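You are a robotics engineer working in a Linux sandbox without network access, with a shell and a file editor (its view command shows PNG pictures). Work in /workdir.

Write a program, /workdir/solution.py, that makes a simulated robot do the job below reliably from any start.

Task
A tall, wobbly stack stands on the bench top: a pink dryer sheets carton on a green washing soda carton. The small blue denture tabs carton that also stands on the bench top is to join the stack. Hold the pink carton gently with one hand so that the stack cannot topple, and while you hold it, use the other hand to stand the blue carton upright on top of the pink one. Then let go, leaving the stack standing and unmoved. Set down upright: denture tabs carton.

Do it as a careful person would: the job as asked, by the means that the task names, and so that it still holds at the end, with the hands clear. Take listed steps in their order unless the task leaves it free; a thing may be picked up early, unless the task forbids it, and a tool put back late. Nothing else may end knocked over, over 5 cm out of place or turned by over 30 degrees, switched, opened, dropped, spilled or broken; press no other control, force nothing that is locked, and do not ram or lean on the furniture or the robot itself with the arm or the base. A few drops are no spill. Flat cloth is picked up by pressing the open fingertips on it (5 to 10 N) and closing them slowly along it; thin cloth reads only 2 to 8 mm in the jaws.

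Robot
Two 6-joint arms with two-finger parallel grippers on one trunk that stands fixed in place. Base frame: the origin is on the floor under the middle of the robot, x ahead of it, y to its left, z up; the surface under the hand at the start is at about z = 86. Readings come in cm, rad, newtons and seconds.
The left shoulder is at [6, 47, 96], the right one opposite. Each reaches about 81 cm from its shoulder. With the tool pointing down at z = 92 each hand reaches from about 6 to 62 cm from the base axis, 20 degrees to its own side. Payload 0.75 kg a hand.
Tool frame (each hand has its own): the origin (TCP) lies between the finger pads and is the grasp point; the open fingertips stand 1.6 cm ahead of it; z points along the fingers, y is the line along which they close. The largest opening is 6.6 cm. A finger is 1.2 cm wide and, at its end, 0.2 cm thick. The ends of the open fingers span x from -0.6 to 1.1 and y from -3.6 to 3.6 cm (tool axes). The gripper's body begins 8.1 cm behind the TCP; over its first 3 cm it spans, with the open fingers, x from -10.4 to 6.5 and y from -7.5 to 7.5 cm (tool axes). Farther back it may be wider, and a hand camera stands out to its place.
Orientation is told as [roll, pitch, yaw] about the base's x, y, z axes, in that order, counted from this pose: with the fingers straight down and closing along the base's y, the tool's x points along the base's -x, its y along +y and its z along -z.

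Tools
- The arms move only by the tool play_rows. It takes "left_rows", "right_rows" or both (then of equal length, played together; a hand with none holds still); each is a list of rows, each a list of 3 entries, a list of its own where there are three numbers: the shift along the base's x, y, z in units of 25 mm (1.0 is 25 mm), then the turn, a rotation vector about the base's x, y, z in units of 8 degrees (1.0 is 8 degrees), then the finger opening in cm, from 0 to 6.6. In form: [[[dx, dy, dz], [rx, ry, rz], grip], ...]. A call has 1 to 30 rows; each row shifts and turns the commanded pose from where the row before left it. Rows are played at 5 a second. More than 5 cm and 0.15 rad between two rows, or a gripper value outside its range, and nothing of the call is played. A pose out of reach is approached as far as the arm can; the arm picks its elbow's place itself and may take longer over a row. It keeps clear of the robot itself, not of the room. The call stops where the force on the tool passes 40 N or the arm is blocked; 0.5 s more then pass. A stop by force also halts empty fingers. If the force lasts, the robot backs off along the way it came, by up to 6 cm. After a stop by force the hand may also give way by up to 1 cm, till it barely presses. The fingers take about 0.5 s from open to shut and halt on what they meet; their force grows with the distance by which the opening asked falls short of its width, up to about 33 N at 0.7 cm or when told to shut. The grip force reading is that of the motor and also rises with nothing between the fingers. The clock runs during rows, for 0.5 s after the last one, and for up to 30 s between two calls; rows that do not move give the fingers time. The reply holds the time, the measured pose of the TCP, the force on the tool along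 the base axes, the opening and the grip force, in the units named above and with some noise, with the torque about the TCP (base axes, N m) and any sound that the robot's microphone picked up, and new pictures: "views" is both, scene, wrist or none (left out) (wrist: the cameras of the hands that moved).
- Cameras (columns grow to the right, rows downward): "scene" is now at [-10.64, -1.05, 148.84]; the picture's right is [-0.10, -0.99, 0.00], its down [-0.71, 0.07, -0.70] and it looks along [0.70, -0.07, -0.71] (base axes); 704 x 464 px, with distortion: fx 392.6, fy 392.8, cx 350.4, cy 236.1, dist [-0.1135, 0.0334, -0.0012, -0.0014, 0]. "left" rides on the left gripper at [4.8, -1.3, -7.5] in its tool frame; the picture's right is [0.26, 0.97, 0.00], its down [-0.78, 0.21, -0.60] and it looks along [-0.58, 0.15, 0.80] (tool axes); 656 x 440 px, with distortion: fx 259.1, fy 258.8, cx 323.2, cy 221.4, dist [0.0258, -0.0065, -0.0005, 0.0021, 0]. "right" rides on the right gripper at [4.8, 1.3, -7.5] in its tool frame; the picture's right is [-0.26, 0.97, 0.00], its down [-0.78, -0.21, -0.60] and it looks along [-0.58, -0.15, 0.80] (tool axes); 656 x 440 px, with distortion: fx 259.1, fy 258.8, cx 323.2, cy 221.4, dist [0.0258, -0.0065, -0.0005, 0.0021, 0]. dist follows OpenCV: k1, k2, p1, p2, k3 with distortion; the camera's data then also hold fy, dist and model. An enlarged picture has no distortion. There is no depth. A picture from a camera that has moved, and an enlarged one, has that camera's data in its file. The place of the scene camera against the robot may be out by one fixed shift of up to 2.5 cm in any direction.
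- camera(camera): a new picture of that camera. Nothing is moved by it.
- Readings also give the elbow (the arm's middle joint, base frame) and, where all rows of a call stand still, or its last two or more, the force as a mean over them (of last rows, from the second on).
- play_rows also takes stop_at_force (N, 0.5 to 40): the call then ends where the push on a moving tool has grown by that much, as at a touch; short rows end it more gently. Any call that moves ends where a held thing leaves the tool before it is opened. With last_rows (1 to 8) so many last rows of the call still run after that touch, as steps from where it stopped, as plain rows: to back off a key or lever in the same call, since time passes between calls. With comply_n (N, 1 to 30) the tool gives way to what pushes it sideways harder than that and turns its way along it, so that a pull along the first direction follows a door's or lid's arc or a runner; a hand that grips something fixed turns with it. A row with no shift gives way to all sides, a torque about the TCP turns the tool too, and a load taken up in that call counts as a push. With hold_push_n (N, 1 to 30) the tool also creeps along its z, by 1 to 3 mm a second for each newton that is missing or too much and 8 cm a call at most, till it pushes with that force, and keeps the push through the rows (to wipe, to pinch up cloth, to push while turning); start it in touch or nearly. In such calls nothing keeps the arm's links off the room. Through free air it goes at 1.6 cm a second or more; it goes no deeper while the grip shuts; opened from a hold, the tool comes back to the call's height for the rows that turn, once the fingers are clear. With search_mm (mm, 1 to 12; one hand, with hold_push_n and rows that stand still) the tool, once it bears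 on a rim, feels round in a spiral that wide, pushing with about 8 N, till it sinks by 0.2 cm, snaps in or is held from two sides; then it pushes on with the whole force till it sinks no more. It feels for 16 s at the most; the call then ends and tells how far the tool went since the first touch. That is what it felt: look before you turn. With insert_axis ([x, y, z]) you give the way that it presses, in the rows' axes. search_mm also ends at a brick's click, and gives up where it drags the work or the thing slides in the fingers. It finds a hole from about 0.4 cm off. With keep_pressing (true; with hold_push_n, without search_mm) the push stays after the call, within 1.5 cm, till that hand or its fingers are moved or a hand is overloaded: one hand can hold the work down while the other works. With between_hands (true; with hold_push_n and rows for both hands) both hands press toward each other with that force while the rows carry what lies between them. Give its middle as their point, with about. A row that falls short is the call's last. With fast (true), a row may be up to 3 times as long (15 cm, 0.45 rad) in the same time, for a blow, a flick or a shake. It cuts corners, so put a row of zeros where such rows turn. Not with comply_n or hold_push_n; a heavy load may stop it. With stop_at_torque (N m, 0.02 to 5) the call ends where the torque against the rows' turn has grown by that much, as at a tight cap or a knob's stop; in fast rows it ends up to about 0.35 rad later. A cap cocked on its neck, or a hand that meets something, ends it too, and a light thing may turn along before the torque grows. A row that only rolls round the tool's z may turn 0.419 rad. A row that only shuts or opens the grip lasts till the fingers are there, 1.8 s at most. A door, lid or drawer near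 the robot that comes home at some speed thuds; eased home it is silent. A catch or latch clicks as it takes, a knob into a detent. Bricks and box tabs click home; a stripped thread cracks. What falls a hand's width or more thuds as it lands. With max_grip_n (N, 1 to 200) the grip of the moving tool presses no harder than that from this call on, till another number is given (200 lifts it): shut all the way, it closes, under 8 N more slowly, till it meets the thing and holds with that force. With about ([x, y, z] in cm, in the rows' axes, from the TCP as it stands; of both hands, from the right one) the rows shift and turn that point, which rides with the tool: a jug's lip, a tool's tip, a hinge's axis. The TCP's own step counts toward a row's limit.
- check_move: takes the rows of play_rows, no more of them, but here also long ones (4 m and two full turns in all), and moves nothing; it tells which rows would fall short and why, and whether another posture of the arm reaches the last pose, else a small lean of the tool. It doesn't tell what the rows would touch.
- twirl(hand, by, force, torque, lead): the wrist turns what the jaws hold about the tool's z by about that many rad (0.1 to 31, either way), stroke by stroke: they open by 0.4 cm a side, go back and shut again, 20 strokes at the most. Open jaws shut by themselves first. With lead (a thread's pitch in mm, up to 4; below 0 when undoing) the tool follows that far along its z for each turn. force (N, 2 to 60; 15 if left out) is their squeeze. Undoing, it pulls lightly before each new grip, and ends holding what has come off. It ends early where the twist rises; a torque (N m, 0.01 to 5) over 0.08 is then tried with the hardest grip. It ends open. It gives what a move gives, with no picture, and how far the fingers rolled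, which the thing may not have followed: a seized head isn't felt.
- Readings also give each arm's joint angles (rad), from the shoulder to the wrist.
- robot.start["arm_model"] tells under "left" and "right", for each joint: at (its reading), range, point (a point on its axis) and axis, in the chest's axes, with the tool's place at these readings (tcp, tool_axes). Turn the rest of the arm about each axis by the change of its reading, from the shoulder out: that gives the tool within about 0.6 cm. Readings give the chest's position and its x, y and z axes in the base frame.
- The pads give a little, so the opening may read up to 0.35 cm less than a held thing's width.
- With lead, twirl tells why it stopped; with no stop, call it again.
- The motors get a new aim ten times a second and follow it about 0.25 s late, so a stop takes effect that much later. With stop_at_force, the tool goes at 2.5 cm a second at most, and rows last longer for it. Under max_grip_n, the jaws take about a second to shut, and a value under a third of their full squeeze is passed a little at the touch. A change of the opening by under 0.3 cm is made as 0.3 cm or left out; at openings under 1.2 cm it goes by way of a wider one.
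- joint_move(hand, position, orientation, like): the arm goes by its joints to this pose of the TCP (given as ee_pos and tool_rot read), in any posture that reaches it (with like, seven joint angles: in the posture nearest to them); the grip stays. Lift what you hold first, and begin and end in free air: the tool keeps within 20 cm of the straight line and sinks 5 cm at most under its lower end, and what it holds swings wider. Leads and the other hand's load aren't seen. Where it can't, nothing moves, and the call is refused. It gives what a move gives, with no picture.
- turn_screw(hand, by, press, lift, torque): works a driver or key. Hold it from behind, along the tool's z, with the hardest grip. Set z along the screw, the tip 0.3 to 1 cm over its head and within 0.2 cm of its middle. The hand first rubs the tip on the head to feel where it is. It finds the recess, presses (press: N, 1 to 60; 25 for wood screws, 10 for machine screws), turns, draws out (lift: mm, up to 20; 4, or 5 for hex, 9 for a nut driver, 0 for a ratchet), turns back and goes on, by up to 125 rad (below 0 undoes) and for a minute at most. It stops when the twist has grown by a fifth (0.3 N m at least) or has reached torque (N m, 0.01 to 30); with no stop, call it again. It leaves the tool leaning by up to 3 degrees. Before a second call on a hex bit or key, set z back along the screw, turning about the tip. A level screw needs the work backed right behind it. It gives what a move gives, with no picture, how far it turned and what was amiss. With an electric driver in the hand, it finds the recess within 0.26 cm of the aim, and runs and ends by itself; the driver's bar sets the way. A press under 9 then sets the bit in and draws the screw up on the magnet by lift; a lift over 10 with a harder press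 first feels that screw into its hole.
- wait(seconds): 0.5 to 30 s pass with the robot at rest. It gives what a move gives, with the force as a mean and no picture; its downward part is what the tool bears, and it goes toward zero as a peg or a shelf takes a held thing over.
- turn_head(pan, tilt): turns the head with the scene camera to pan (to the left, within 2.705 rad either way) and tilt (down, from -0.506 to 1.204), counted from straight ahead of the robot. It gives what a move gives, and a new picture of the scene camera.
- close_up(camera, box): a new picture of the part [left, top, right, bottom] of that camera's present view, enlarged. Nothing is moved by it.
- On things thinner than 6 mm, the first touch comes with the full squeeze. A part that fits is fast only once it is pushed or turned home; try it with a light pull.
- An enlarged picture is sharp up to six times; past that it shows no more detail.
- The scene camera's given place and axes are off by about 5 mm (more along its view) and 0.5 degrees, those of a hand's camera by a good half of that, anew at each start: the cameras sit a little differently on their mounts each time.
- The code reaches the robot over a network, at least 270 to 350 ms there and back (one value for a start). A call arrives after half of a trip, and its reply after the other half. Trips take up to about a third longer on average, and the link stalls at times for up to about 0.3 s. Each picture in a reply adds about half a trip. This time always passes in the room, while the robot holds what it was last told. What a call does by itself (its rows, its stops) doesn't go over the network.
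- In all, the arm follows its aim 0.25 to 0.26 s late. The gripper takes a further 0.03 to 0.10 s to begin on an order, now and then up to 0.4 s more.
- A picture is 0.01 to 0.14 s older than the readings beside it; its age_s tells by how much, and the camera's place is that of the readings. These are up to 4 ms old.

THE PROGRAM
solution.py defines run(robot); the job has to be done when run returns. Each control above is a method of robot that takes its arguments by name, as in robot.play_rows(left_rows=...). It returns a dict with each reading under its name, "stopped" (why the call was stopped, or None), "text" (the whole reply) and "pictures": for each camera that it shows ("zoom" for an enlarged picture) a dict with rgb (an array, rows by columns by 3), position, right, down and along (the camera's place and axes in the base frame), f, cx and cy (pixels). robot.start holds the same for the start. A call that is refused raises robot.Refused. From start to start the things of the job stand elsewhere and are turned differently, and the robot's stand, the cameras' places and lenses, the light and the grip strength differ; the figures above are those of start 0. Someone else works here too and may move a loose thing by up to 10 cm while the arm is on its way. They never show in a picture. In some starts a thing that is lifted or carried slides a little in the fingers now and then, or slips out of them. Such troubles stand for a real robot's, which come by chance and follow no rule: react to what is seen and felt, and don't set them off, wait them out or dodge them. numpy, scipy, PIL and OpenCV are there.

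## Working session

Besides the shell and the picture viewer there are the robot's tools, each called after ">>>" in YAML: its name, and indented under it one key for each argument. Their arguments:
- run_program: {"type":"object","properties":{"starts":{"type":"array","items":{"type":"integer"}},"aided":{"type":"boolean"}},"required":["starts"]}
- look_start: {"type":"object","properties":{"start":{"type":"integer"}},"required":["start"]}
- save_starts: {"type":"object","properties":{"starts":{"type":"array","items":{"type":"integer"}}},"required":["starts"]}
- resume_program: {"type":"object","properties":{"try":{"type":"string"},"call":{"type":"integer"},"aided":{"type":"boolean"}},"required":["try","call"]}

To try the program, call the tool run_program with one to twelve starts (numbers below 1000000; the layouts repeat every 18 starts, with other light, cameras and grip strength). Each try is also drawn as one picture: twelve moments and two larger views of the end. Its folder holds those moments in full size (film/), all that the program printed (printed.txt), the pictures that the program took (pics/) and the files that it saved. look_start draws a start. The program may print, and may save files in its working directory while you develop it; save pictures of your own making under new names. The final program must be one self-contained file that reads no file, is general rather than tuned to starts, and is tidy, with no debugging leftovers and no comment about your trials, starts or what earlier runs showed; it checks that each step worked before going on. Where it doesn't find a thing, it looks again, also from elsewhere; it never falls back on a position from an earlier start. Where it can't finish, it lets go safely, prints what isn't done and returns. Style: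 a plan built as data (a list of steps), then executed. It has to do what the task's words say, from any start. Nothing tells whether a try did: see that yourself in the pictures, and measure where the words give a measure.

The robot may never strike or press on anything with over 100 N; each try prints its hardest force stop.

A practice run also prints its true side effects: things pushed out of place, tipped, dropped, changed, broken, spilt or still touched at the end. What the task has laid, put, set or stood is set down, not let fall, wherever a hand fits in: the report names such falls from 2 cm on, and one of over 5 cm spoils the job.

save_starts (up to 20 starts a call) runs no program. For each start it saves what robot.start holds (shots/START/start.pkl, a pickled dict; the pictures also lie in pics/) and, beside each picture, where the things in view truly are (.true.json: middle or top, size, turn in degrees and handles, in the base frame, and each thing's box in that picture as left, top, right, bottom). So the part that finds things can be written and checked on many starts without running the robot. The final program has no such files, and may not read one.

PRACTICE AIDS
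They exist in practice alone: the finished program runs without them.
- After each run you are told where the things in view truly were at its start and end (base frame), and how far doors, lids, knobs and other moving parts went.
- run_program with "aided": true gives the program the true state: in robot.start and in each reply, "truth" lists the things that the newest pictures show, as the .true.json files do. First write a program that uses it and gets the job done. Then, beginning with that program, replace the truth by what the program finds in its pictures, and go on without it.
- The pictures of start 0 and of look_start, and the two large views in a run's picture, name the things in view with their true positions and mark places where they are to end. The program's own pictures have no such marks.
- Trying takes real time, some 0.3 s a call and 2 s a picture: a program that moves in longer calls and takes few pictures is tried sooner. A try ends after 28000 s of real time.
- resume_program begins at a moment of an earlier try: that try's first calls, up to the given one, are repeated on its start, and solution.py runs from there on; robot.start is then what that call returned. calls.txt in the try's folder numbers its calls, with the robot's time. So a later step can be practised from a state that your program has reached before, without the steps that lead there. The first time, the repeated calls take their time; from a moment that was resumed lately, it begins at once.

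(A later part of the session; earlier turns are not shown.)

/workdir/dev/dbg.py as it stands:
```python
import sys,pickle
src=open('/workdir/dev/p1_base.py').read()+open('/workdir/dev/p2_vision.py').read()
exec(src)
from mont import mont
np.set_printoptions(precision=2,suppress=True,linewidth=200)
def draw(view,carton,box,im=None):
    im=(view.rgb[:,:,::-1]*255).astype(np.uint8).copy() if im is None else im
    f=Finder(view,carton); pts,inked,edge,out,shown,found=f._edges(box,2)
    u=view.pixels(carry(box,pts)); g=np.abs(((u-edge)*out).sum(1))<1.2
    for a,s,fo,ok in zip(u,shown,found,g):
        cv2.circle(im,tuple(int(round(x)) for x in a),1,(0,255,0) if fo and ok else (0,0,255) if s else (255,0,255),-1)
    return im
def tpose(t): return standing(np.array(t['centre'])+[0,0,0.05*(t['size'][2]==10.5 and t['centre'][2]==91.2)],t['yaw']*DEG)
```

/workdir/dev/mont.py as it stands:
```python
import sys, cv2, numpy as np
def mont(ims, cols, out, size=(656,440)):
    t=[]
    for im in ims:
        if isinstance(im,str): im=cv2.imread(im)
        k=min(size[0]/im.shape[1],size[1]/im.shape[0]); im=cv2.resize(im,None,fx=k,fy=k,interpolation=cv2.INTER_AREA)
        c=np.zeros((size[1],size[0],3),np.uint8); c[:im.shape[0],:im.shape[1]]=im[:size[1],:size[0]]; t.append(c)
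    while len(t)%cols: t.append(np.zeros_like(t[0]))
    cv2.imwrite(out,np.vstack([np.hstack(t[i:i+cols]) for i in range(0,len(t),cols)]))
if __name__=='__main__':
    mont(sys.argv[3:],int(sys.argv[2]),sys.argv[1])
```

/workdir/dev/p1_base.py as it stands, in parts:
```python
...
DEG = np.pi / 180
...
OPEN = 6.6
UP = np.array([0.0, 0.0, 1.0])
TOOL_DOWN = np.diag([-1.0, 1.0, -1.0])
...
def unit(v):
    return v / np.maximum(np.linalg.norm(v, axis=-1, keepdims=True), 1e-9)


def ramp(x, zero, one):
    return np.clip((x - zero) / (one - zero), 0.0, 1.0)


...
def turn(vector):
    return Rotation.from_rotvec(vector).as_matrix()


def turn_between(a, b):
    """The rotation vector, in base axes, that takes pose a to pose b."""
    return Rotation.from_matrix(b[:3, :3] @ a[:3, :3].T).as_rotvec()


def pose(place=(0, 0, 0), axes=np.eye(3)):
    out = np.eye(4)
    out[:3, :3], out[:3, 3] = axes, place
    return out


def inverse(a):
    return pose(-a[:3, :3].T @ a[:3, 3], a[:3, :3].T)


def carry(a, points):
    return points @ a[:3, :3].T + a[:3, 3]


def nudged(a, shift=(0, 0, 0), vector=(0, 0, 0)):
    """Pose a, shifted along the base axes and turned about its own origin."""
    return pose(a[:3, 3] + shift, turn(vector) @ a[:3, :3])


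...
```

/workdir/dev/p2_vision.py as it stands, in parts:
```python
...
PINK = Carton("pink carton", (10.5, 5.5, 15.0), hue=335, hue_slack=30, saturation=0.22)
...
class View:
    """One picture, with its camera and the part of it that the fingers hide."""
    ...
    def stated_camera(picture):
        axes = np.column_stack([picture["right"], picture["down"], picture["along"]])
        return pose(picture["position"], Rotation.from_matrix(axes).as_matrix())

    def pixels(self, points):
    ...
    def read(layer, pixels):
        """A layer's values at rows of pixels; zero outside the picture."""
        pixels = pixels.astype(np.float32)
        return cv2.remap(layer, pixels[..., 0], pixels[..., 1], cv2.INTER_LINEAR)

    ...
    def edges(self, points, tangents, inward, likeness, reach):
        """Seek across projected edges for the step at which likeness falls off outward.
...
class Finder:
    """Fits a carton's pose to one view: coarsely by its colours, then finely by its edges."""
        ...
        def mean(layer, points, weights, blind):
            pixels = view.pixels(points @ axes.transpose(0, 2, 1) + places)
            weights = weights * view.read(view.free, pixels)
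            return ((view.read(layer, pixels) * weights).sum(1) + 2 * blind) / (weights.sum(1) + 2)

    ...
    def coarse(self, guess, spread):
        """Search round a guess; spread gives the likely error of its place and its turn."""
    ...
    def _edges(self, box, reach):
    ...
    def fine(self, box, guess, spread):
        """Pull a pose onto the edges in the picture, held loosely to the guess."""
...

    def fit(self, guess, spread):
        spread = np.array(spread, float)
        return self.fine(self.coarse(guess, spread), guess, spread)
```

View /workdir/v/a.png

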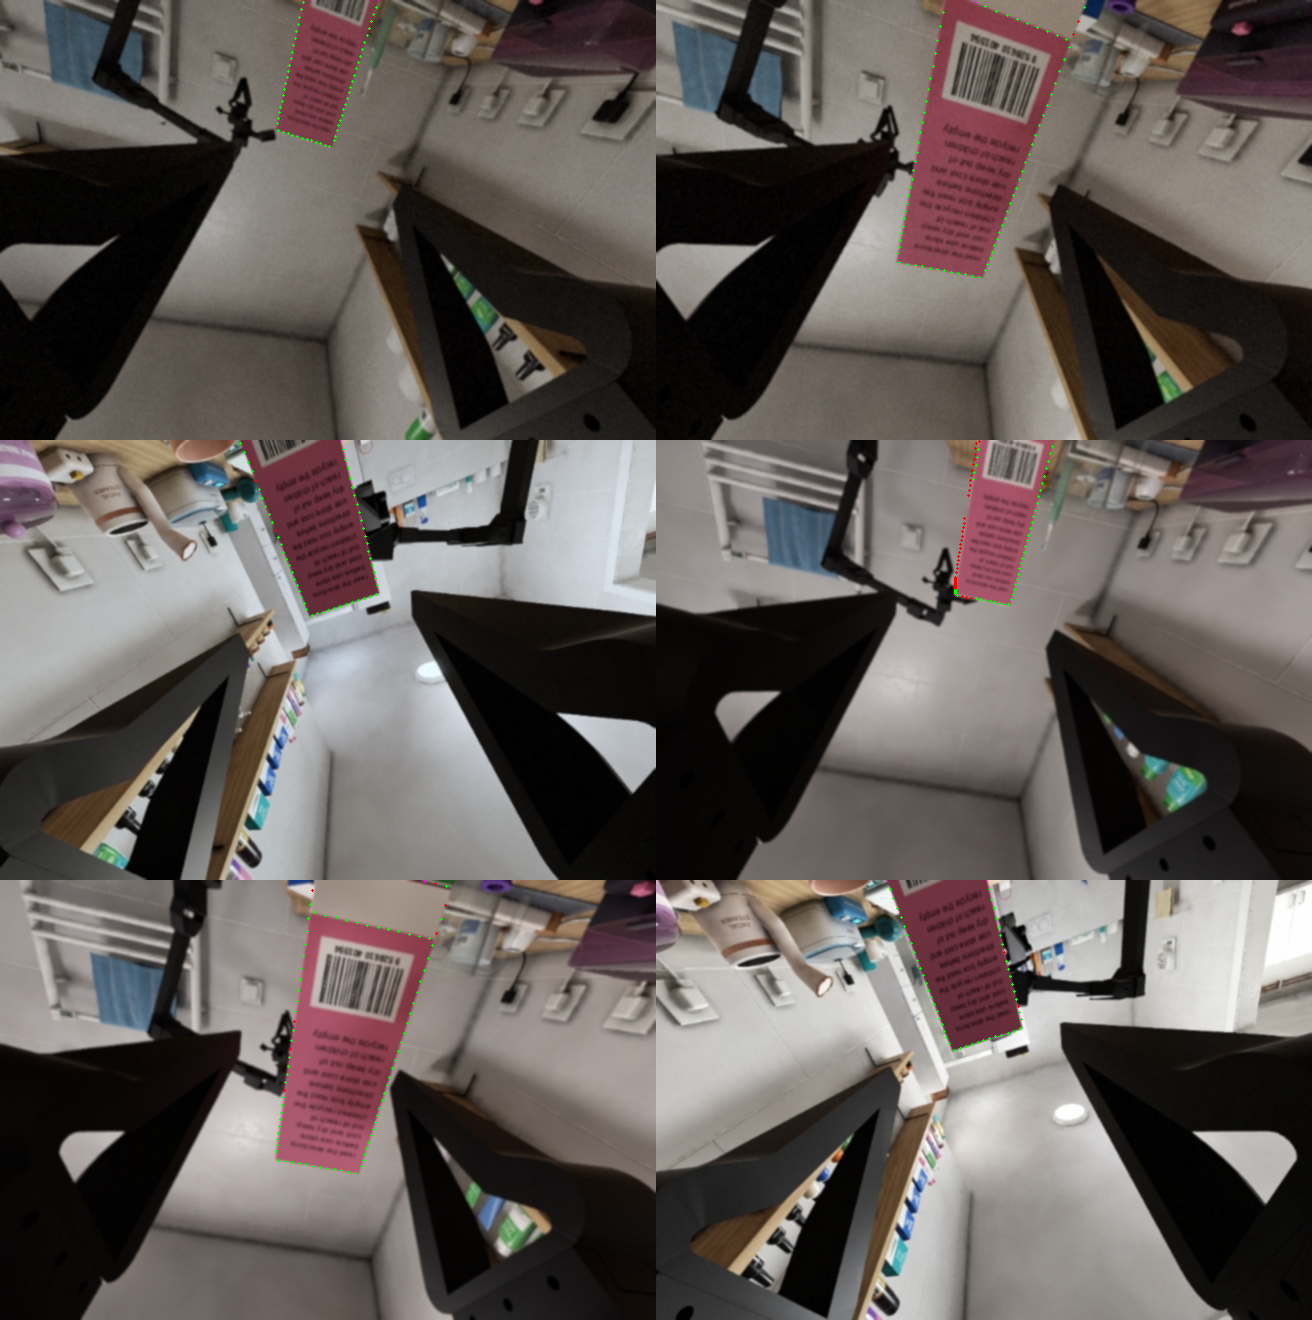

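```bash
cd /workdir/dev && python3 - <<'EOF'
s=open('p2_vision.py').read()
old=s[s.index("    def fit(self, guess, spread):"):]
new='''    def fit(self, guess, spread):
        """The best of several fits, since a face seen edge-on can trap a single one."""
        spread = np.array(spread, float)
        rough = self.coarse(guess, spread)
        sight = unit(self.view.camera[:3, 3] - rough[:3, 3])
        front = rough[:3, 3] + sight * np.min(self.carton.half / np.maximum(np.abs(sight @ rough[:3, :3]), 1e-6))
        fits = []
        for vector in (turn_between(rough, guess), np.zeros(3), UP * 4 * DEG, -UP * 4 * DEG):
            start = pose(front, turn(vector)) @ pose(-front) @ rough
            fits.append(self.fine(start, guess, spread))
        return max(fits, key=lambda fit: fit.support + fit.match)


# ---------------------------------------------------------------- seeing the fingers

def finger_outline(opening, side):
    """A finger in its tool frame: two tip corners and the ways the edges run back from them."""
    return (np.array([0.875, side * (opening / 2 + 0.03), 1.72]), np.array([0.182, side * 0.49, -1]),
            np.array([-0.15, side * (opening / 2 + 0.01), 1.72]), np.array([-0.348, side * 0.093, -1]))


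def hide_fingers(view, hand, opening):
    for side in (-1, 1):
        near, near_way, far, far_way = finger_outline(opening, side)
        runs = np.linspace(0, 6, 7)[:, None]
        outline = np.vstack([(near + runs * near_way)[::-1], far + 1.3 * runs * far_way,
                             far + 8 * far_way + (0, 6 * side, 0)])
        corners = [np.round(view.pixels(carry(hand, outline))).astype(np.int32)]
        cv2.fillPoly(view.free, corners, 0)
        cv2.polylines(view.free, corners, True, 0, 5)


def calibrate_mount(picture, mount):
    """Correct a hand camera's pose in the tool frame by where the open fingers show. None if they don't."""
    view = View(picture, mount)
    dark = ramp(view.hsv[..., 2], 0.45, 0.1)
    rows = []
    for side in (-1, 1):
        near, near_way, far, far_way = finger_outline(OPEN, side)
        inside = (near + far) / 2 + 0.75 * (near_way + far_way)
        for start, way, shares in ((near, near_way, np.linspace(0.3, 2.5, 12)),
                                   (near, far - near, np.linspace(0.25, 0.75, 5)),
                                   (far, far_way, np.linspace(0.3, 5, 20))):
            rows += [(start + share * way, way, inside - start) for share in shares]
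    points, tangents, inward = (np.array(column) for column in zip(*rows))
    spread, error = np.array([0.25, 0.25, 0.3, 0.2 * DEG, 0.2 * DEG, 0.2 * DEG]), np.zeros(6)
    for reach in (26, 14, 8, 4, 2):
        edge, out, _, found = view.edges(points, tangents, inward, lambda line: view.read(dark, line), reach)

        def misses(trial):
            view.camera = nudged(mount, trial[:3], trial[3:])
            return np.concatenate([((view.pixels(points) - edge) * out).sum(1) * found, 0.5 * trial / spread])

        error = least_squares(misses, error, x_scale=spread, loss="soft_l1", f_scale=reach / 6).x
        near = found & (np.abs(misses(error)[:len(points)]) < 1)
    return view.camera if min(half.mean() for half in np.split(near, 2)) > 0.6 else None

'''
open('p2_vision.py','w').write(s.replace(old,new))
EOF
cat >> dbg.py <<'EOF'
def hand(r,side): return pose(r[side+'_ee_pos'],Rotation.from_euler('xyz',r[side+'_tool_rot']).as_matrix()@TOOL_DOWN)
def mount_of(st,side): return calibrate_mount(st['pictures'][side],inverse(hand(st,side))@View.stated_camera(st['pictures'][side]))
EOF
cat > t6.py <<'EOF'
from dbg import *
import time
o=[]
for s in range(18):
    st=pickle.load(open(f'../shots/{s}/start.pkl','rb'))
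    o.append([(mount_of(st,side)[:3,3]-[4.83,1.27*(1 if side=='right' else -1),-7.45]) for side in ('left','right')])
print(np.array(o)[[0,1,4]].reshape(-1,3).T)
ims=[]
for f,idx in (('003_start0',1),('004_start1',2),('004_start4',2)):
    LOG=pickle.load(open(f'../runs/{f}/log.pkl','rb')); st=LOG[0][idx]
    T=tpose({t['name']:t for t in st['truth']}['dryer sheets box'])
    n=0; M={side:mount_of(st,side) for side in ('left','right')}
    for it in LOG[1:]:
        r=it[idx]
        for side in ('left','right'):
            if side not in r['pictures'] or it[0].startswith('grip') or it[0] in('half','Rdn over'): continue
            if it[0]=='nudge':
                n+=1
                if n%4: continue
            H=hand(r,side); t=time.time()
            v=View(r['pictures'][side],H@M[side]); hide_fingers(v,H,6.6); S=Finder(v,PINK).fit(T,(2,2,2,0.07,0.07,0.07))
            true=T@inverse(S.pose)@H
            print(f[4:],f'{it[0]:8s}',side[0],'true-read',true[:3,3]-H[:3,3],turn_between(H,true)/DEG,round(S.support,2),round(S.match,2),round(time.time()-t,2))
            if f=='004_start4' and side=='left': ims.append(draw(v,PINK,S.pose)[:330,180:500])
mont(ims,4,'../v/a.png',(400,412))
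EOF
python3 t6.py
```

```text
[[-0.06  0.29  0.    0.15  0.51 -0.08]
 [ 0.29  0.14  0.21 -0.01  0.03  0.1 ]
 [ 0.11  0.09 -0.08  0.28 -0.49  0.03]]
start0 Ldn far  l true-read [-1.78 -1.01 -3.05] [ 3.19 -1.45 -0.74] 0.87 0.8 0.38
start0 Ldn 14   l true-read [-2.01 -1.42 -2.14] [ 4.58 -2.21 -0.64] 0.86 0.79 0.37
start0 Ldn 9    l true-read [-1.77 -1.34 -1.97] [ 4.98 -2.76 -1.2 ] 0.74 0.77 0.42
start0 Lup far  l true-read [-0.87 -0.98 -2.18] [ 5.66 -1.1  -2.33] 0.84 0.84 0.38
start0 Lup 14   l true-read [-1.4  -1.   -4.67] [ 4.14 -1.94 -3.72] 0.64 0.72 0.42
start0 Lup 9    l true-read [-1.77 -1.6  -6.08] [-0.5  -1.51  0.71] 0.64 0.76 0.42
start0 nudge    l true-read [-1.68 -1.44 -6.12] [-2.15 -0.79 -0.66] 0.55 0.77 0.44
start0 nudge    l true-read [-1.49 -1.16 -1.84] [ 5.29 -2.65 -3.24] 0.9 0.78 0.4
start0 nudge    l true-read [-1.66 -1.44 -6.15] [-2.99 -0.36 -1.74] 0.48 0.77 0.44
start0 nudge    l true-read [-1.91 -1.66 -6.11] [-1.45 -0.99  2.39] 0.56 0.77 0.43
start0 Rdn far  r true-read [-0.36  0.   -0.08] [-2.47  4.22  1.06] 0.66 0.91 0.4
start1 far      l true-read [ 0.48  0.48 -0.03] [0.18 0.97 0.24] 0.92 0.81 0.28
start1 15       l true-read [ 0.1   0.31 -0.05] [0.84 1.09 1.26] 0.9 0.77 0.31
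start1 step1    l true-read [-0.11  0.24 -0.16] [0.51 0.97 2.08] 0.9 0.75 0.37
start1 step-1   l true-read [ 0.09  0.3  -0.05] [0.87 1.02 1.34] 0.91 0.77 0.36
start1 step1    l true-read [-0.05  0.22 -0.17] [0.46 0.99 1.93] 0.92 0.76 0.34
start1 step-1   l true-read [ 0.08  0.31 -0.01] [1.07 1.08 1.23] 0.9 0.76 0.34
start1 10       l true-read [-0.07  0.26 -0.05] [1.09 1.17 2.2 ] 0.93 0.75 0.32
start1 Rfar     r true-read [-0.01 -0.12  0.59] [ 1.06  4.41 -1.79] 0.69 0.77 0.35
start1 R16      r true-read [ 0.28 -0.49  0.53] [ 0.83  4.82 -1.78] 0.88 0.83 0.33
start1 step1    r true-read [ 0.34 -0.21  0.91] [-0.86  5.5  -1.98] 0.88 0.79 0.38
start1 step-1   r true-read [ 0.36 -0.53  0.45] [ 1.07  4.86 -1.17] 0.9 0.82 0.33
start1 step1    r true-read [0.59 0.08 0.67] [ 0.81  4.91 -1.15] 0.89 0.77 0.37
start4 far      l true-read [-2.09 -0.5  -1.32] [ 0.58 -3.91  1.51] 0.88 0.71 0.4
start4 15       l true-read [-0.67 -0.53 -1.22] [-1.56 -4.78 -4.03] 0.77 0.79 0.41
start4 step1    l true-read [-0.69 -0.36 -0.56] [ 1.17 -4.31 -4.37] 0.74 0.75 0.42
start4 step-1   l true-read [-1.18 -0.46 -0.64] [ 1.   -3.99 -1.61] 0.81 0.78 0.39
start4 step1    l true-read [-0.65 -0.35 -0.66] [ 0.74 -4.37 -4.49] 0.71 0.76 0.4
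start4 step-1   l true-read [-1.27 -0.46 -0.61] [ 1.23 -3.97 -1.11] 0.79 0.78 0.4
start4 10       l true-read [-0.76 -0.3  -0.58] [ 1.28 -4.5  -4.19] 0.9 0.77 0.41
start4 Rfar     r true-read [ 0.02 -0.22  0.48] [0.32 2.77 1.05] 0.77 0.76 0.35
start4 R16      r true-read [-0.07 -0.26  1.05] [-0.51  3.45 -0.23] 0.85 0.84 0.37
start4 step1    r true-read [ 0.13 -0.45  0.79] [0.62 3.28 0.69] 0.89 0.81 0.33
start4 step-1   r true-read [-0.19 -0.23  1.05] [-0.52  3.46 -1.12] 0.91 0.82 0.37
start4 step1    r true-read [ 0.14 -0.47  0.72] [1.02 3.26 0.8 ] 0.89 0.81 0.34
```

View /workdir/v/a.png

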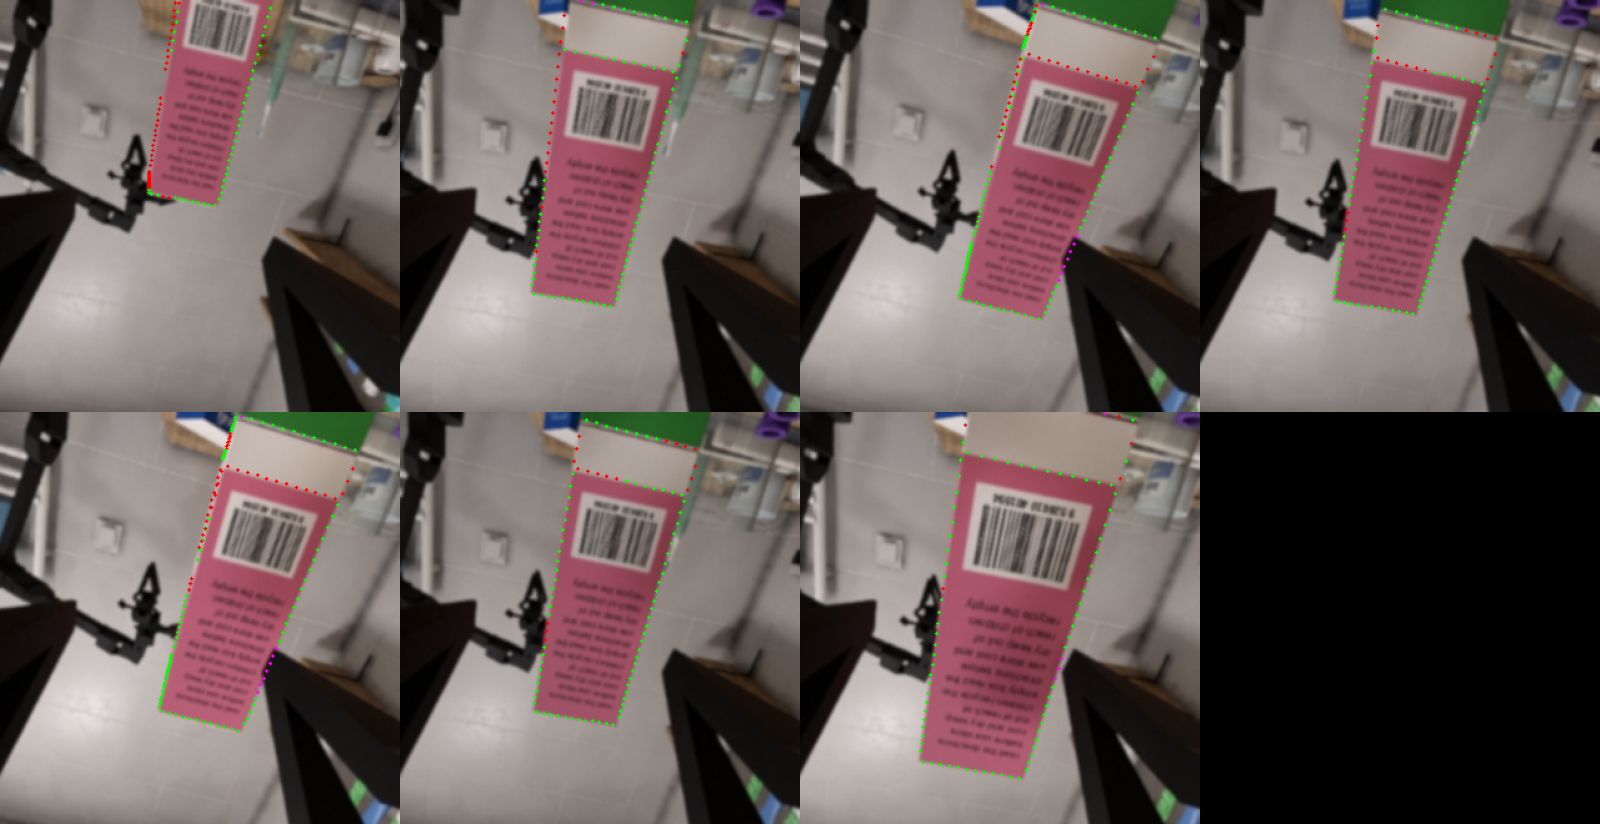

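```bash
cd /workdir/dev && cat > t7.py <<'EOF'
from dbg import *
# rotation between pictures from the far background, against the readings
for f in ('004_start1','004_start4'):
    LOG=pickle.load(open(f'../runs/{f}/log.pkl','rb')); st=LOG[0][2]
    for side,tags in (('left',('15','step1','step-1')),('right',('R16','step1','step-1'))):
        M=mount_of(st,side); its=[it for it in LOG[1:] if it[0] in tags and side in it[2]['pictures']]
        def prep(r):
            H=hand(r,side); v=View(r['pictures'][side],H@M); hide_fingers(v,H,6.6); return v,(v.rgb.mean(2)*255).astype(np.uint8),H
        v0,g0,H0=prep(its[0][2])
        m=cv2.erode(((v0.free>0)&(v0.hsv[...,1]<0.25)&(v0.hsv[...,2]>0.3)).astype(np.uint8),np.ones((21,21))); m[:60]=0
        p=cv2.goodFeaturesToTrack(g0,150,0.01,6,mask=m)
        for it in its[1:]:
            v,g,H=prep(it[2]); q,ok,_=cv2.calcOpticalFlowPyrLK(g0,g,p,None,winSize=(15,15),maxLevel=3); ok=ok[:,0]>0
            ray=unit(np.c_[cv2.undistortPoints(((p[ok]-v0.centre)/v0.focal),np.eye(3),v0.dist)[:,0],np.ones(ok.sum())])@v0.camera[:3,:3].T
            P=v0.camera[:3,3]+ray*130; cam=v.camera.copy()
            def res(w):
                v.camera=nudged(cam,vector=w); return (v.pixels(P)-q[ok,0]).ravel()
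            sol=least_squares(res,np.zeros(3),loss='cauchy',f_scale=0.5)
            print(f,side,it[0],'read turn',turn_between(H0,H)/DEG,'extra true turn',sol.x/DEG,'med res',np.median(np.abs(sol.fun)).round(2),ok.sum())
EOF
python3 t7.py
```

```text
004_start1 left step1 read turn [-1.75  3.58 -1.41] extra true turn [ 0.13  0.33 -0.4 ] med res 1.33 137
004_start1 left step-1 read turn [ 0.01  0.63 -0.29] extra true turn [ 0.05  0.21 -0.1 ] med res 4.2 144
004_start1 left step1 read turn [-1.51  3.61 -1.35] extra true turn [ 0.03  0.34 -0.58] med res 3.14 125
004_start1 left step-1 read turn [-0.09  0.42  0.09] extra true turn [ 0.15  0.16 -0.09] med res 3.34 116
004_start1 right step1 read turn [0.94 4.15 1.93] extra true turn [-0.31  0.44 -0.03] med res 3.31 74
004_start1 right step-1 read turn [0.05 0.79 0.39] extra true turn [-0.02  0.14  0.21] med res 0.4 91
004_start1 right step1 read turn [0.83 4.18 1.87] extra true turn [-0.11  0.4   0.31] med res 1.85 76
004_start4 left step1 read turn [-1.61  4.08 -1.38] extra true turn [-0.28  0.12  0.13] med res 0.97 127
004_start4 left step-1 read turn [0.15 0.96 0.14] extra true turn [-0.09  0.09 -0.14] med res 1.4 108
004_start4 left step1 read turn [-1.6   4.07 -1.38] extra true turn [-0.42  0.04 -0.39] med res 5.58 120
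004_start4 left step-1 read turn [0.08 1.11 0.09] extra true turn [-0.12  0.08 -0.12] med res 1.34 112
004_start4 right step1 read turn [0.86 3.75 1.51] extra true turn [0.12 0.53 0.1 ] med res 2.36 61
004_start4 right step-1 read turn [0.24 1.   0.08] extra true turn [ 0.01  0.21 -0.18] med res 0.71 66
004_start4 right step1 read turn [0.77 4.1  1.42] extra true turn [0.2  0.5  0.19] med res 1.47 63
```

```bash
cd /workdir/dev && cat > t8.py <<'EOF'
from dbg import *
np.set_printoptions(precision=1)
LOG=pickle.load(open('../runs/004_start4/log.pkl','rb')); st=LOG[0][2]
T=tpose({t['name']:t for t in st['truth']}['dryer sheets box']); M=mount_of(st,'left'); ims=[]
its=[it for it in LOG[1:] if it[0] in ('15','step-1','10') and 'left' in it[2]['pictures']]
for it in (its[0],its[1],its[3]):
    r=it[2]; H=hand(r,'left'); v=View(r['pictures']['left'],H@M); hide_fingers(v,H,6.6); F=Finder(v,PINK); S=F.fit(T,(2,2,2,0.07,0.07,0.07))
    pts,inked,edge,out,shown,found=F._edges(S.pose,4); g=((v.pixels(carry(S.pose,pts))-edge)*out).sum(1)
    print(it[0],'cam in box',carry(inverse(S.pose),v.camera[:3,3]))
    key=[tuple(np.where(np.abs(np.abs(p)-PINK.half)<1e-6,np.sign(p),0).astype(int)) for p in pts]
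    for k in dict.fromkeys(key):
        m=np.array([a==k for a in key])&found; print('  ',[int(a) for a in k],g[m][::2])
    a,b=np.meshgrid(np.linspace(-4,4,240),np.linspace(9,-9,540)); P=np.stack([a*0-5.25,a,b],-1)
    im=(v.read(v.rgb,v.pixels(carry(S.pose,P)))[:,:,::-1]*255).astype(np.uint8).copy(); cv2.rectangle(im,(37,45),(202,494),(0,255,0),1); cv2.line(im,(37,440),(202,440),(0,255,0),1); ims.append(im)
mont(ims,3,'../v/a.png',(360,810))
EOF
python3 t8.py
```

```text
15 cam in box [-23.2  -0.9  -3.8]
   [-1, -1, 0] [ 1.8  2.2  2.8  2.4  2.5  2.3  1.6  0.1 -0.1 -0.3 -0.5 -0.4  0.5 -0.  -0.1]
   [-1, 1, 0] [ 0.4  0.1  0.   0.1  0.2  0.1  0.  -0.1 -0.1 -0.  -0.2 -0.1 -0.1 -0.  -0.3]
   [-1, 0, -1] [-0.6 -0.4 -0.2 -0.1  0.1]
   [-1, 0, 0] [ 0.3  0.3  0.3  0.1 -0.   0. ]
   [-1, 0, 1] [ 0.2  0.2  0.1  0.1  0.  -0.2]
step-1 cam in box [-23.2  -2.3  -3.2]
   [-1, -1, 0] [-1.2  0.7  0.3  0.2  0.3  0.2  0.3 -4.   0.2 -1.3 -1.  -0.   0.1 -0.   0. ]
   [-1, 1, 0] [ 0.5  0.6 -0.1  0.   0.4  0.4  0.1  0.2  0.2 -0.1 -0.1 -0.1 -0.1 -0.1]
   [-1, 0, -1] [ 0.1 -0.3 -0.6 -0.9 -1.2 -1.5]
   [-1, 0, 0] [2.2 1.8 1.4 1.  0.6 0.2]
   [-1, 0, 1] [ 0.5  0.4  0.1 -0.3 -0.4 -0.7]
10 cam in box [-18.7  -1.4  -3.3]
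   [-1, -1, 0] [-0.1  1.1  0.7  0.8  0.8 -2.8 -1.  -0.5 -0.8 -1.2  0.2  0.1  0.  -0. ]
   [-1, 1, 0] [ 0.1 -0.2 -0.   0.2 -0.1  0.1  0.1  0.2  0.1  0.1 -0.   0.1  0. ]
   [-1, 0, -1] [2.6]
   [-1, 0, 0] [ 0.7  0.5  0.1 -0.1 -0.5 -0.8]
   [-1, 0, 1] [ 0.  -0.1  0.  -0.1  0.  -0.2]
```

View /workdir/v/a.png

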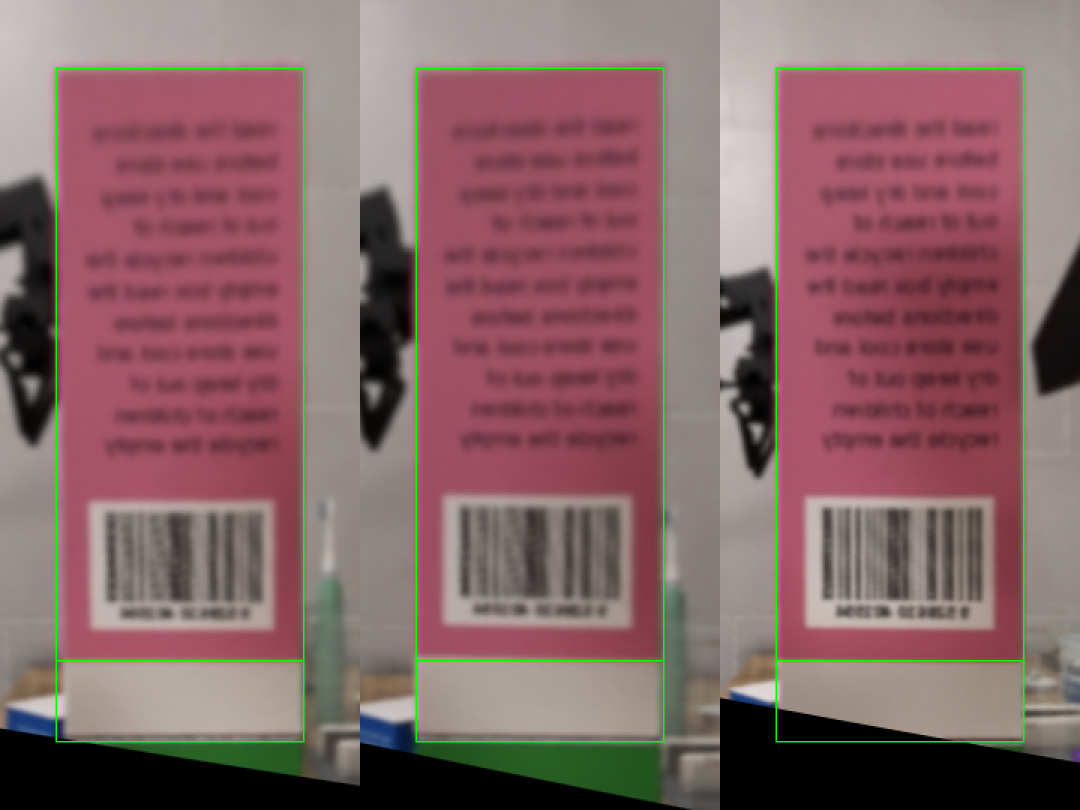

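```bash
cd /workdir/dev && cat > t9.py <<'EOF'
from dbg import *
for f,idx in (('003_start0',1),('004_start1',2),('004_start4',2)):
    LOG=pickle.load(open(f'../runs/{f}/log.pkl','rb')); st=LOG[0][idx]
    T=tpose({t['name']:t for t in st['truth']}['dryer sheets box'])
    M={side:mount_of(st,side) for side in ('left','right')}
    for it in LOG[1:]:
        r=it[idx]
        for side in ('left','right'):
            if side not in r['pictures'] or it[0] not in ('Ldn 14','Ldn 9','15','step-1','10','R16'): continue
            H=hand(r,side); v=View(r['pictures'][side],H@M[side]); hide_fingers(v,H,6.6); F=Finder(v,PINK); S=F.fit(T,(2,2,2,0.07,0.07,0.07))
            pts,inked,edge,out,shown,found=F._edges(S.pose,4)
            for free in (0,1):
                def res(x):
                    P=pts.copy(); P[:,2]+=x[6]*DEG*P[:,1]*free; P[:,1]*=1+x[7]*free/100
                    return np.r_[((v.pixels(carry(nudged(S.pose,x[:3],x[3:6]*DEG),P))-edge)*out).sum(1)*found,0.01*x]
                x=least_squares(res,np.zeros(8),loss='soft_l1',f_scale=0.3); B=nudged(S.pose,x.x[:3],x.x[3:6]*DEG)
                true=T@inverse(B)@H
                print(f[4:],f'{it[0]:8s}',side[0],'free' if free else '    ',true[:3,3]-H[:3,3],turn_between(H,true)/DEG,'shear,aspect',x.x[6:],'cost',round(x.cost,1))
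EOF
python3 t9.py
```

```text
start0 Ldn 14   l      [-1.89 -1.4  -2.15] [ 4.51 -2.26 -1.46] shear,aspect [0. 0.] cost 11.7
start0 Ldn 14   l free [-1.9  -1.49 -2.24] [ 3.98 -2.3  -1.29] shear,aspect [-0.19 -1.1 ] cost 10.6
start0 Ldn 9    l      [-1.75 -1.37 -2.01] [ 4.72 -2.86 -1.34] shear,aspect [0. 0.] cost 14.4
start0 Ldn 9    l free [-1.74 -1.46 -2.06] [ 4.28 -2.91 -1.15] shear,aspect [-0.62 -1.38] cost 12.4
start1 15       l      [ 0.06  0.3  -0.05] [0.81 1.09 1.44] shear,aspect [0. 0.] cost 3.1
start1 15       l free [ 0.12  0.28 -0.11] [0.56 1.13 1.15] shear,aspect [-0.59 -0.38] cost 2.2
start1 step-1   l      [ 0.08  0.26 -0.17] [0.25 0.91 1.43] shear,aspect [0. 0.] cost 6.4
start1 step-1   l free [ 0.25  0.2  -0.3 ] [-0.38  0.99  0.46] shear,aspect [-0.71 -0.99] cost 4.4
start1 step-1   l      [ 0.07  0.29 -0.09] [0.69 1.03 1.31] shear,aspect [0. 0.] cost 6.4
start1 step-1   l free [ 0.23  0.24 -0.19] [0.21 1.09 0.44] shear,aspect [-0.81 -0.77] cost 4.6
start1 10       l      [-0.07  0.26 -0.04] [1.12 1.18 2.3 ] shear,aspect [0. 0.] cost 2.2
start1 10       l free [ 0.03  0.23 -0.09] [0.78 1.16 1.29] shear,aspect [-0.6 -0.6] cost 1.1
start1 R16      r      [-0.14 -0.28  0.79] [-0.07  5.11 -4.09] shear,aspect [0. 0.] cost 2.7
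start1 R16      r free [-0.1   0.98  1.1 ] [ 0.01  5.09 -4.78] shear,aspect [ 0.18 -6.45] cost 2.7
start1 step-1   r      [ 0.19 -0.47  0.49] [ 1.01  4.92 -2.1 ] shear,aspect [0. 0.] cost 2.7
start1 step-1   r free [ 0.32 -0.31  0.54] [ 0.98  4.92 -1.54] shear,aspect [-0.16 -0.97] cost 2.7
start4 15       l      [-0.59 -0.4  -0.89] [ 0.08 -4.39 -4.7 ] shear,aspect [0. 0.] cost 9.4
start4 15       l free [-0.48 -0.41 -0.93] [-0.16 -4.35 -5.41] shear,aspect [-0.64 -0.59] cost 8.5
start4 step-1   l      [-0.93 -0.48 -0.81] [ 0.1  -4.21 -2.96] shear,aspect [0. 0.] cost 10.6
start4 step-1   l free [-0.68 -0.55 -1.02] [-1.02 -4.29 -4.43] shear,aspect [-0.07 -1.47] cost 8.8
start4 step-1   l      [-0.96 -0.49 -0.84] [ 0.01 -4.23 -2.78] shear,aspect [0. 0.] cost 10.7
start4 step-1   l free [-0.71 -0.56 -1.04] [-1.04 -4.32 -4.25] shear,aspect [ 0.02 -1.5 ] cost 9.0
start4 10       l      [-0.73 -0.29 -0.57] [ 1.36 -4.48 -4.63] shear,aspect [0. 0.] cost 6.5
start4 10       l free [-0.7  -0.28 -0.55] [ 1.48 -4.39 -4.98] shear,aspect [-0.62 -0.26] cost 5.4
start4 R16      r      [-0.22 -0.23  0.96] [-0.07  3.35 -0.97] shear,aspect [0. 0.] cost 3.6
start4 R16      r free [-0.16 -0.64  0.87] [-0.06  3.35 -0.5 ] shear,aspect [-0.1   2.06] cost 3.6
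start4 step-1   r      [-0.42 -0.13  1.12] [-0.73  3.58 -2.35] shear,aspect [0. 0.] cost 4.3
start4 step-1   r free [-0.23 -0.06  1.14] [-0.76  3.57 -1.44] shear,aspect [-0.21 -0.66] cost 4.3
```

```bash
cd /workdir; ls -la . dev runs; cat dev/p1_base.py
```

```text
.:
total 40
drwxr-xr-x  8 agent agent 4096 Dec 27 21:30 .
drwxr-xr-x 22 root  root  4096 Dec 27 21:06 ..
drwxr-xr-x  2 agent agent 4096 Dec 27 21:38 dev
drwxr-xr-x  2 agent agent 4096 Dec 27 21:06 pics
drwxr-xr-x 14 agent agent 4096 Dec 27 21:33 runs
drwxr-xr-x 20 agent agent 4096 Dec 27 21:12 shots
-rw-r--r--  1 agent agent 2673 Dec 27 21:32 solution.py
drwxr-xr-x  3 agent agent 4096 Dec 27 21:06 start0
drwxr-xr-x  2 agent agent 4096 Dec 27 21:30 v

dev:
total 96
drwxr-xr-x 2 agent agent  4096 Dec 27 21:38 .
drwxr-xr-x 8 agent agent  4096 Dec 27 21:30 ..
-rw-r--r-- 1 agent agent  1003 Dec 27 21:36 dbg.py
-rw-r--r-- 1 agent agent  2921 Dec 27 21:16 ex1.py
-rw-r--r-- 1 agent agent  2789 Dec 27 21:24 ex2.py
-rw-r--r-- 1 agent agent   556 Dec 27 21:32 ex3.py
-rw-r--r-- 1 agent agent  1740 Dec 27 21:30 fing.py
-rw-r--r-- 1 agent agent  2888 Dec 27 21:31 fing2.py
-rw-r--r-- 1 agent agent  2117 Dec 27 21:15 kin.py
-rw-r--r-- 1 agent agent   597 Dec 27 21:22 mont.py
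-rw-r--r-- 1 agent agent  2133 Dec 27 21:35 p1_base.py
-rw-r--r-- 1 agent agent 15179 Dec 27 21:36 p2_vision.py
-rw-r--r-- 1 agent agent   591 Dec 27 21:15 t1.py
-rw-r--r-- 1 agent agent   920 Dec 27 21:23 t2.py
-rw-r--r-- 1 agent agent   816 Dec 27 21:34 t3.py
-rw-r--r-- 1 agent agent  1245 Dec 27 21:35 t4.py
-rw-r--r-- 1 agent agent  1377 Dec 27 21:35 t5.py
-rw-r--r-- 1 agent agent  1318 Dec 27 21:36 t6.py
-rw-r--r-- 1 agent agent  1429 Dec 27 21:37 t7.py
-rw-r--r-- 1 agent agent  1205 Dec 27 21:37 t8.py
-rw-r--r-- 1 agent agent  1262 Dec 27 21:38 t9.py

runs:
total 56
drwxr-xr-x 14 agent agent 4096 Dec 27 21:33 .
drwxr-xr-x  8 agent agent 4096 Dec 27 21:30 ..
drwxr-xr-x  4 agent agent 4096 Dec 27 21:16 002_start0
drwxr-xr-x  4 agent agent 4096 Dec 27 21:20 003_start0
drwxr-xr-x  4 agent agent 4096 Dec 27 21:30 004_start1
drwxr-xr-x  4 agent agent 4096 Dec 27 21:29 004_start4
drwxr-xr-x  4 agent agent 4096 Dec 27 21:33 005_start1
drwxr-xr-x  4 agent agent 4096 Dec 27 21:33 005_start14
drwxr-xr-x  4 agent agent 4096 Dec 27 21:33 005_start15
drwxr-xr-x  4 agent agent 4096 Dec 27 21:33 005_start17
drwxr-xr-x  4 agent agent 4096 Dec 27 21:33 005_start2
drwxr-xr-x  4 agent agent 4096 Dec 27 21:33 005_start4
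drwxr-xr-x  4 agent agent 4096 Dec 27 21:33 005_start5
drwxr-xr-x  4 agent agent 4096 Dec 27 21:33 005_start9
"""Stand the blue denture tabs carton on the stack while the other hand steadies the pink carton.

Lengths are in cm and angles in rad; poses are 4 x 4 matrices in the base frame.
"""
import itertools
from collections import namedtuple

import cv2
import numpy as np
from scipy.optimize import least_squares
from scipy.spatial.transform import Rotation

DEG = np.pi / 180
BENCH_Z = 86.0
OPEN = 6.6
UP = np.array([0.0, 0.0, 1.0])
TOOL_DOWN = np.diag([-1.0, 1.0, -1.0])


class Trouble(Exception):
    """A step did not have its intended result."""


# ---------------------------------------------------------------- poses

def unit(v):
    return v / np.maximum(np.linalg.norm(v, axis=-1, keepdims=True), 1e-9)


def ramp(x, zero, one):
    return np.clip((x - zero) / (one - zero), 0.0, 1.0)


def wrap(angle):
    return (angle + np.pi) % (2 * np.pi) - np.pi


def turn(vector):
    return Rotation.from_rotvec(vector).as_matrix()


def turn_between(a, b):
    """The rotation vector, in base axes, that takes pose a to pose b."""
    return Rotation.from_matrix(b[:3, :3] @ a[:3, :3].T).as_rotvec()


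def pose(place=(0, 0, 0), axes=np.eye(3)):
    out = np.eye(4)
    out[:3, :3], out[:3, 3] = axes, place
    return out


def inverse(a):
    return pose(-a[:3, :3].T @ a[:3, 3], a[:3, :3].T)


def carry(a, points):
    return points @ a[:3, :3].T + a[:3, 3]


def nudged(a, shift=(0, 0, 0), vector=(0, 0, 0)):
    """Pose a, shifted along the base axes and turned about its own origin."""
    return pose(a[:3, 3] + shift, turn(vector) @ a[:3, :3])


def blend(a, b, share):
    return nudged(a, (b[:3, 3] - a[:3, 3]) * share, turn_between(a, b) * share)


def standing(place, yaw):
    return pose(place, turn(UP * yaw))


def yaw_of(a):
    return np.arctan2(a[1, 0], a[0, 0])


def tilt_of(a):
    return np.arccos(np.clip(a[2, 2], -1, 1))


def apart(a, b):
    return np.linalg.norm(a[:3, 3] - b[:3, 3])


def facing(box, direction):
    """Of the two equal ways to name an upright carton's pose, the one whose x runs along direction."""
    return box if box[:3, 0] @ direction >= 0 else box @ standing((0, 0, 0), np.pi)
```

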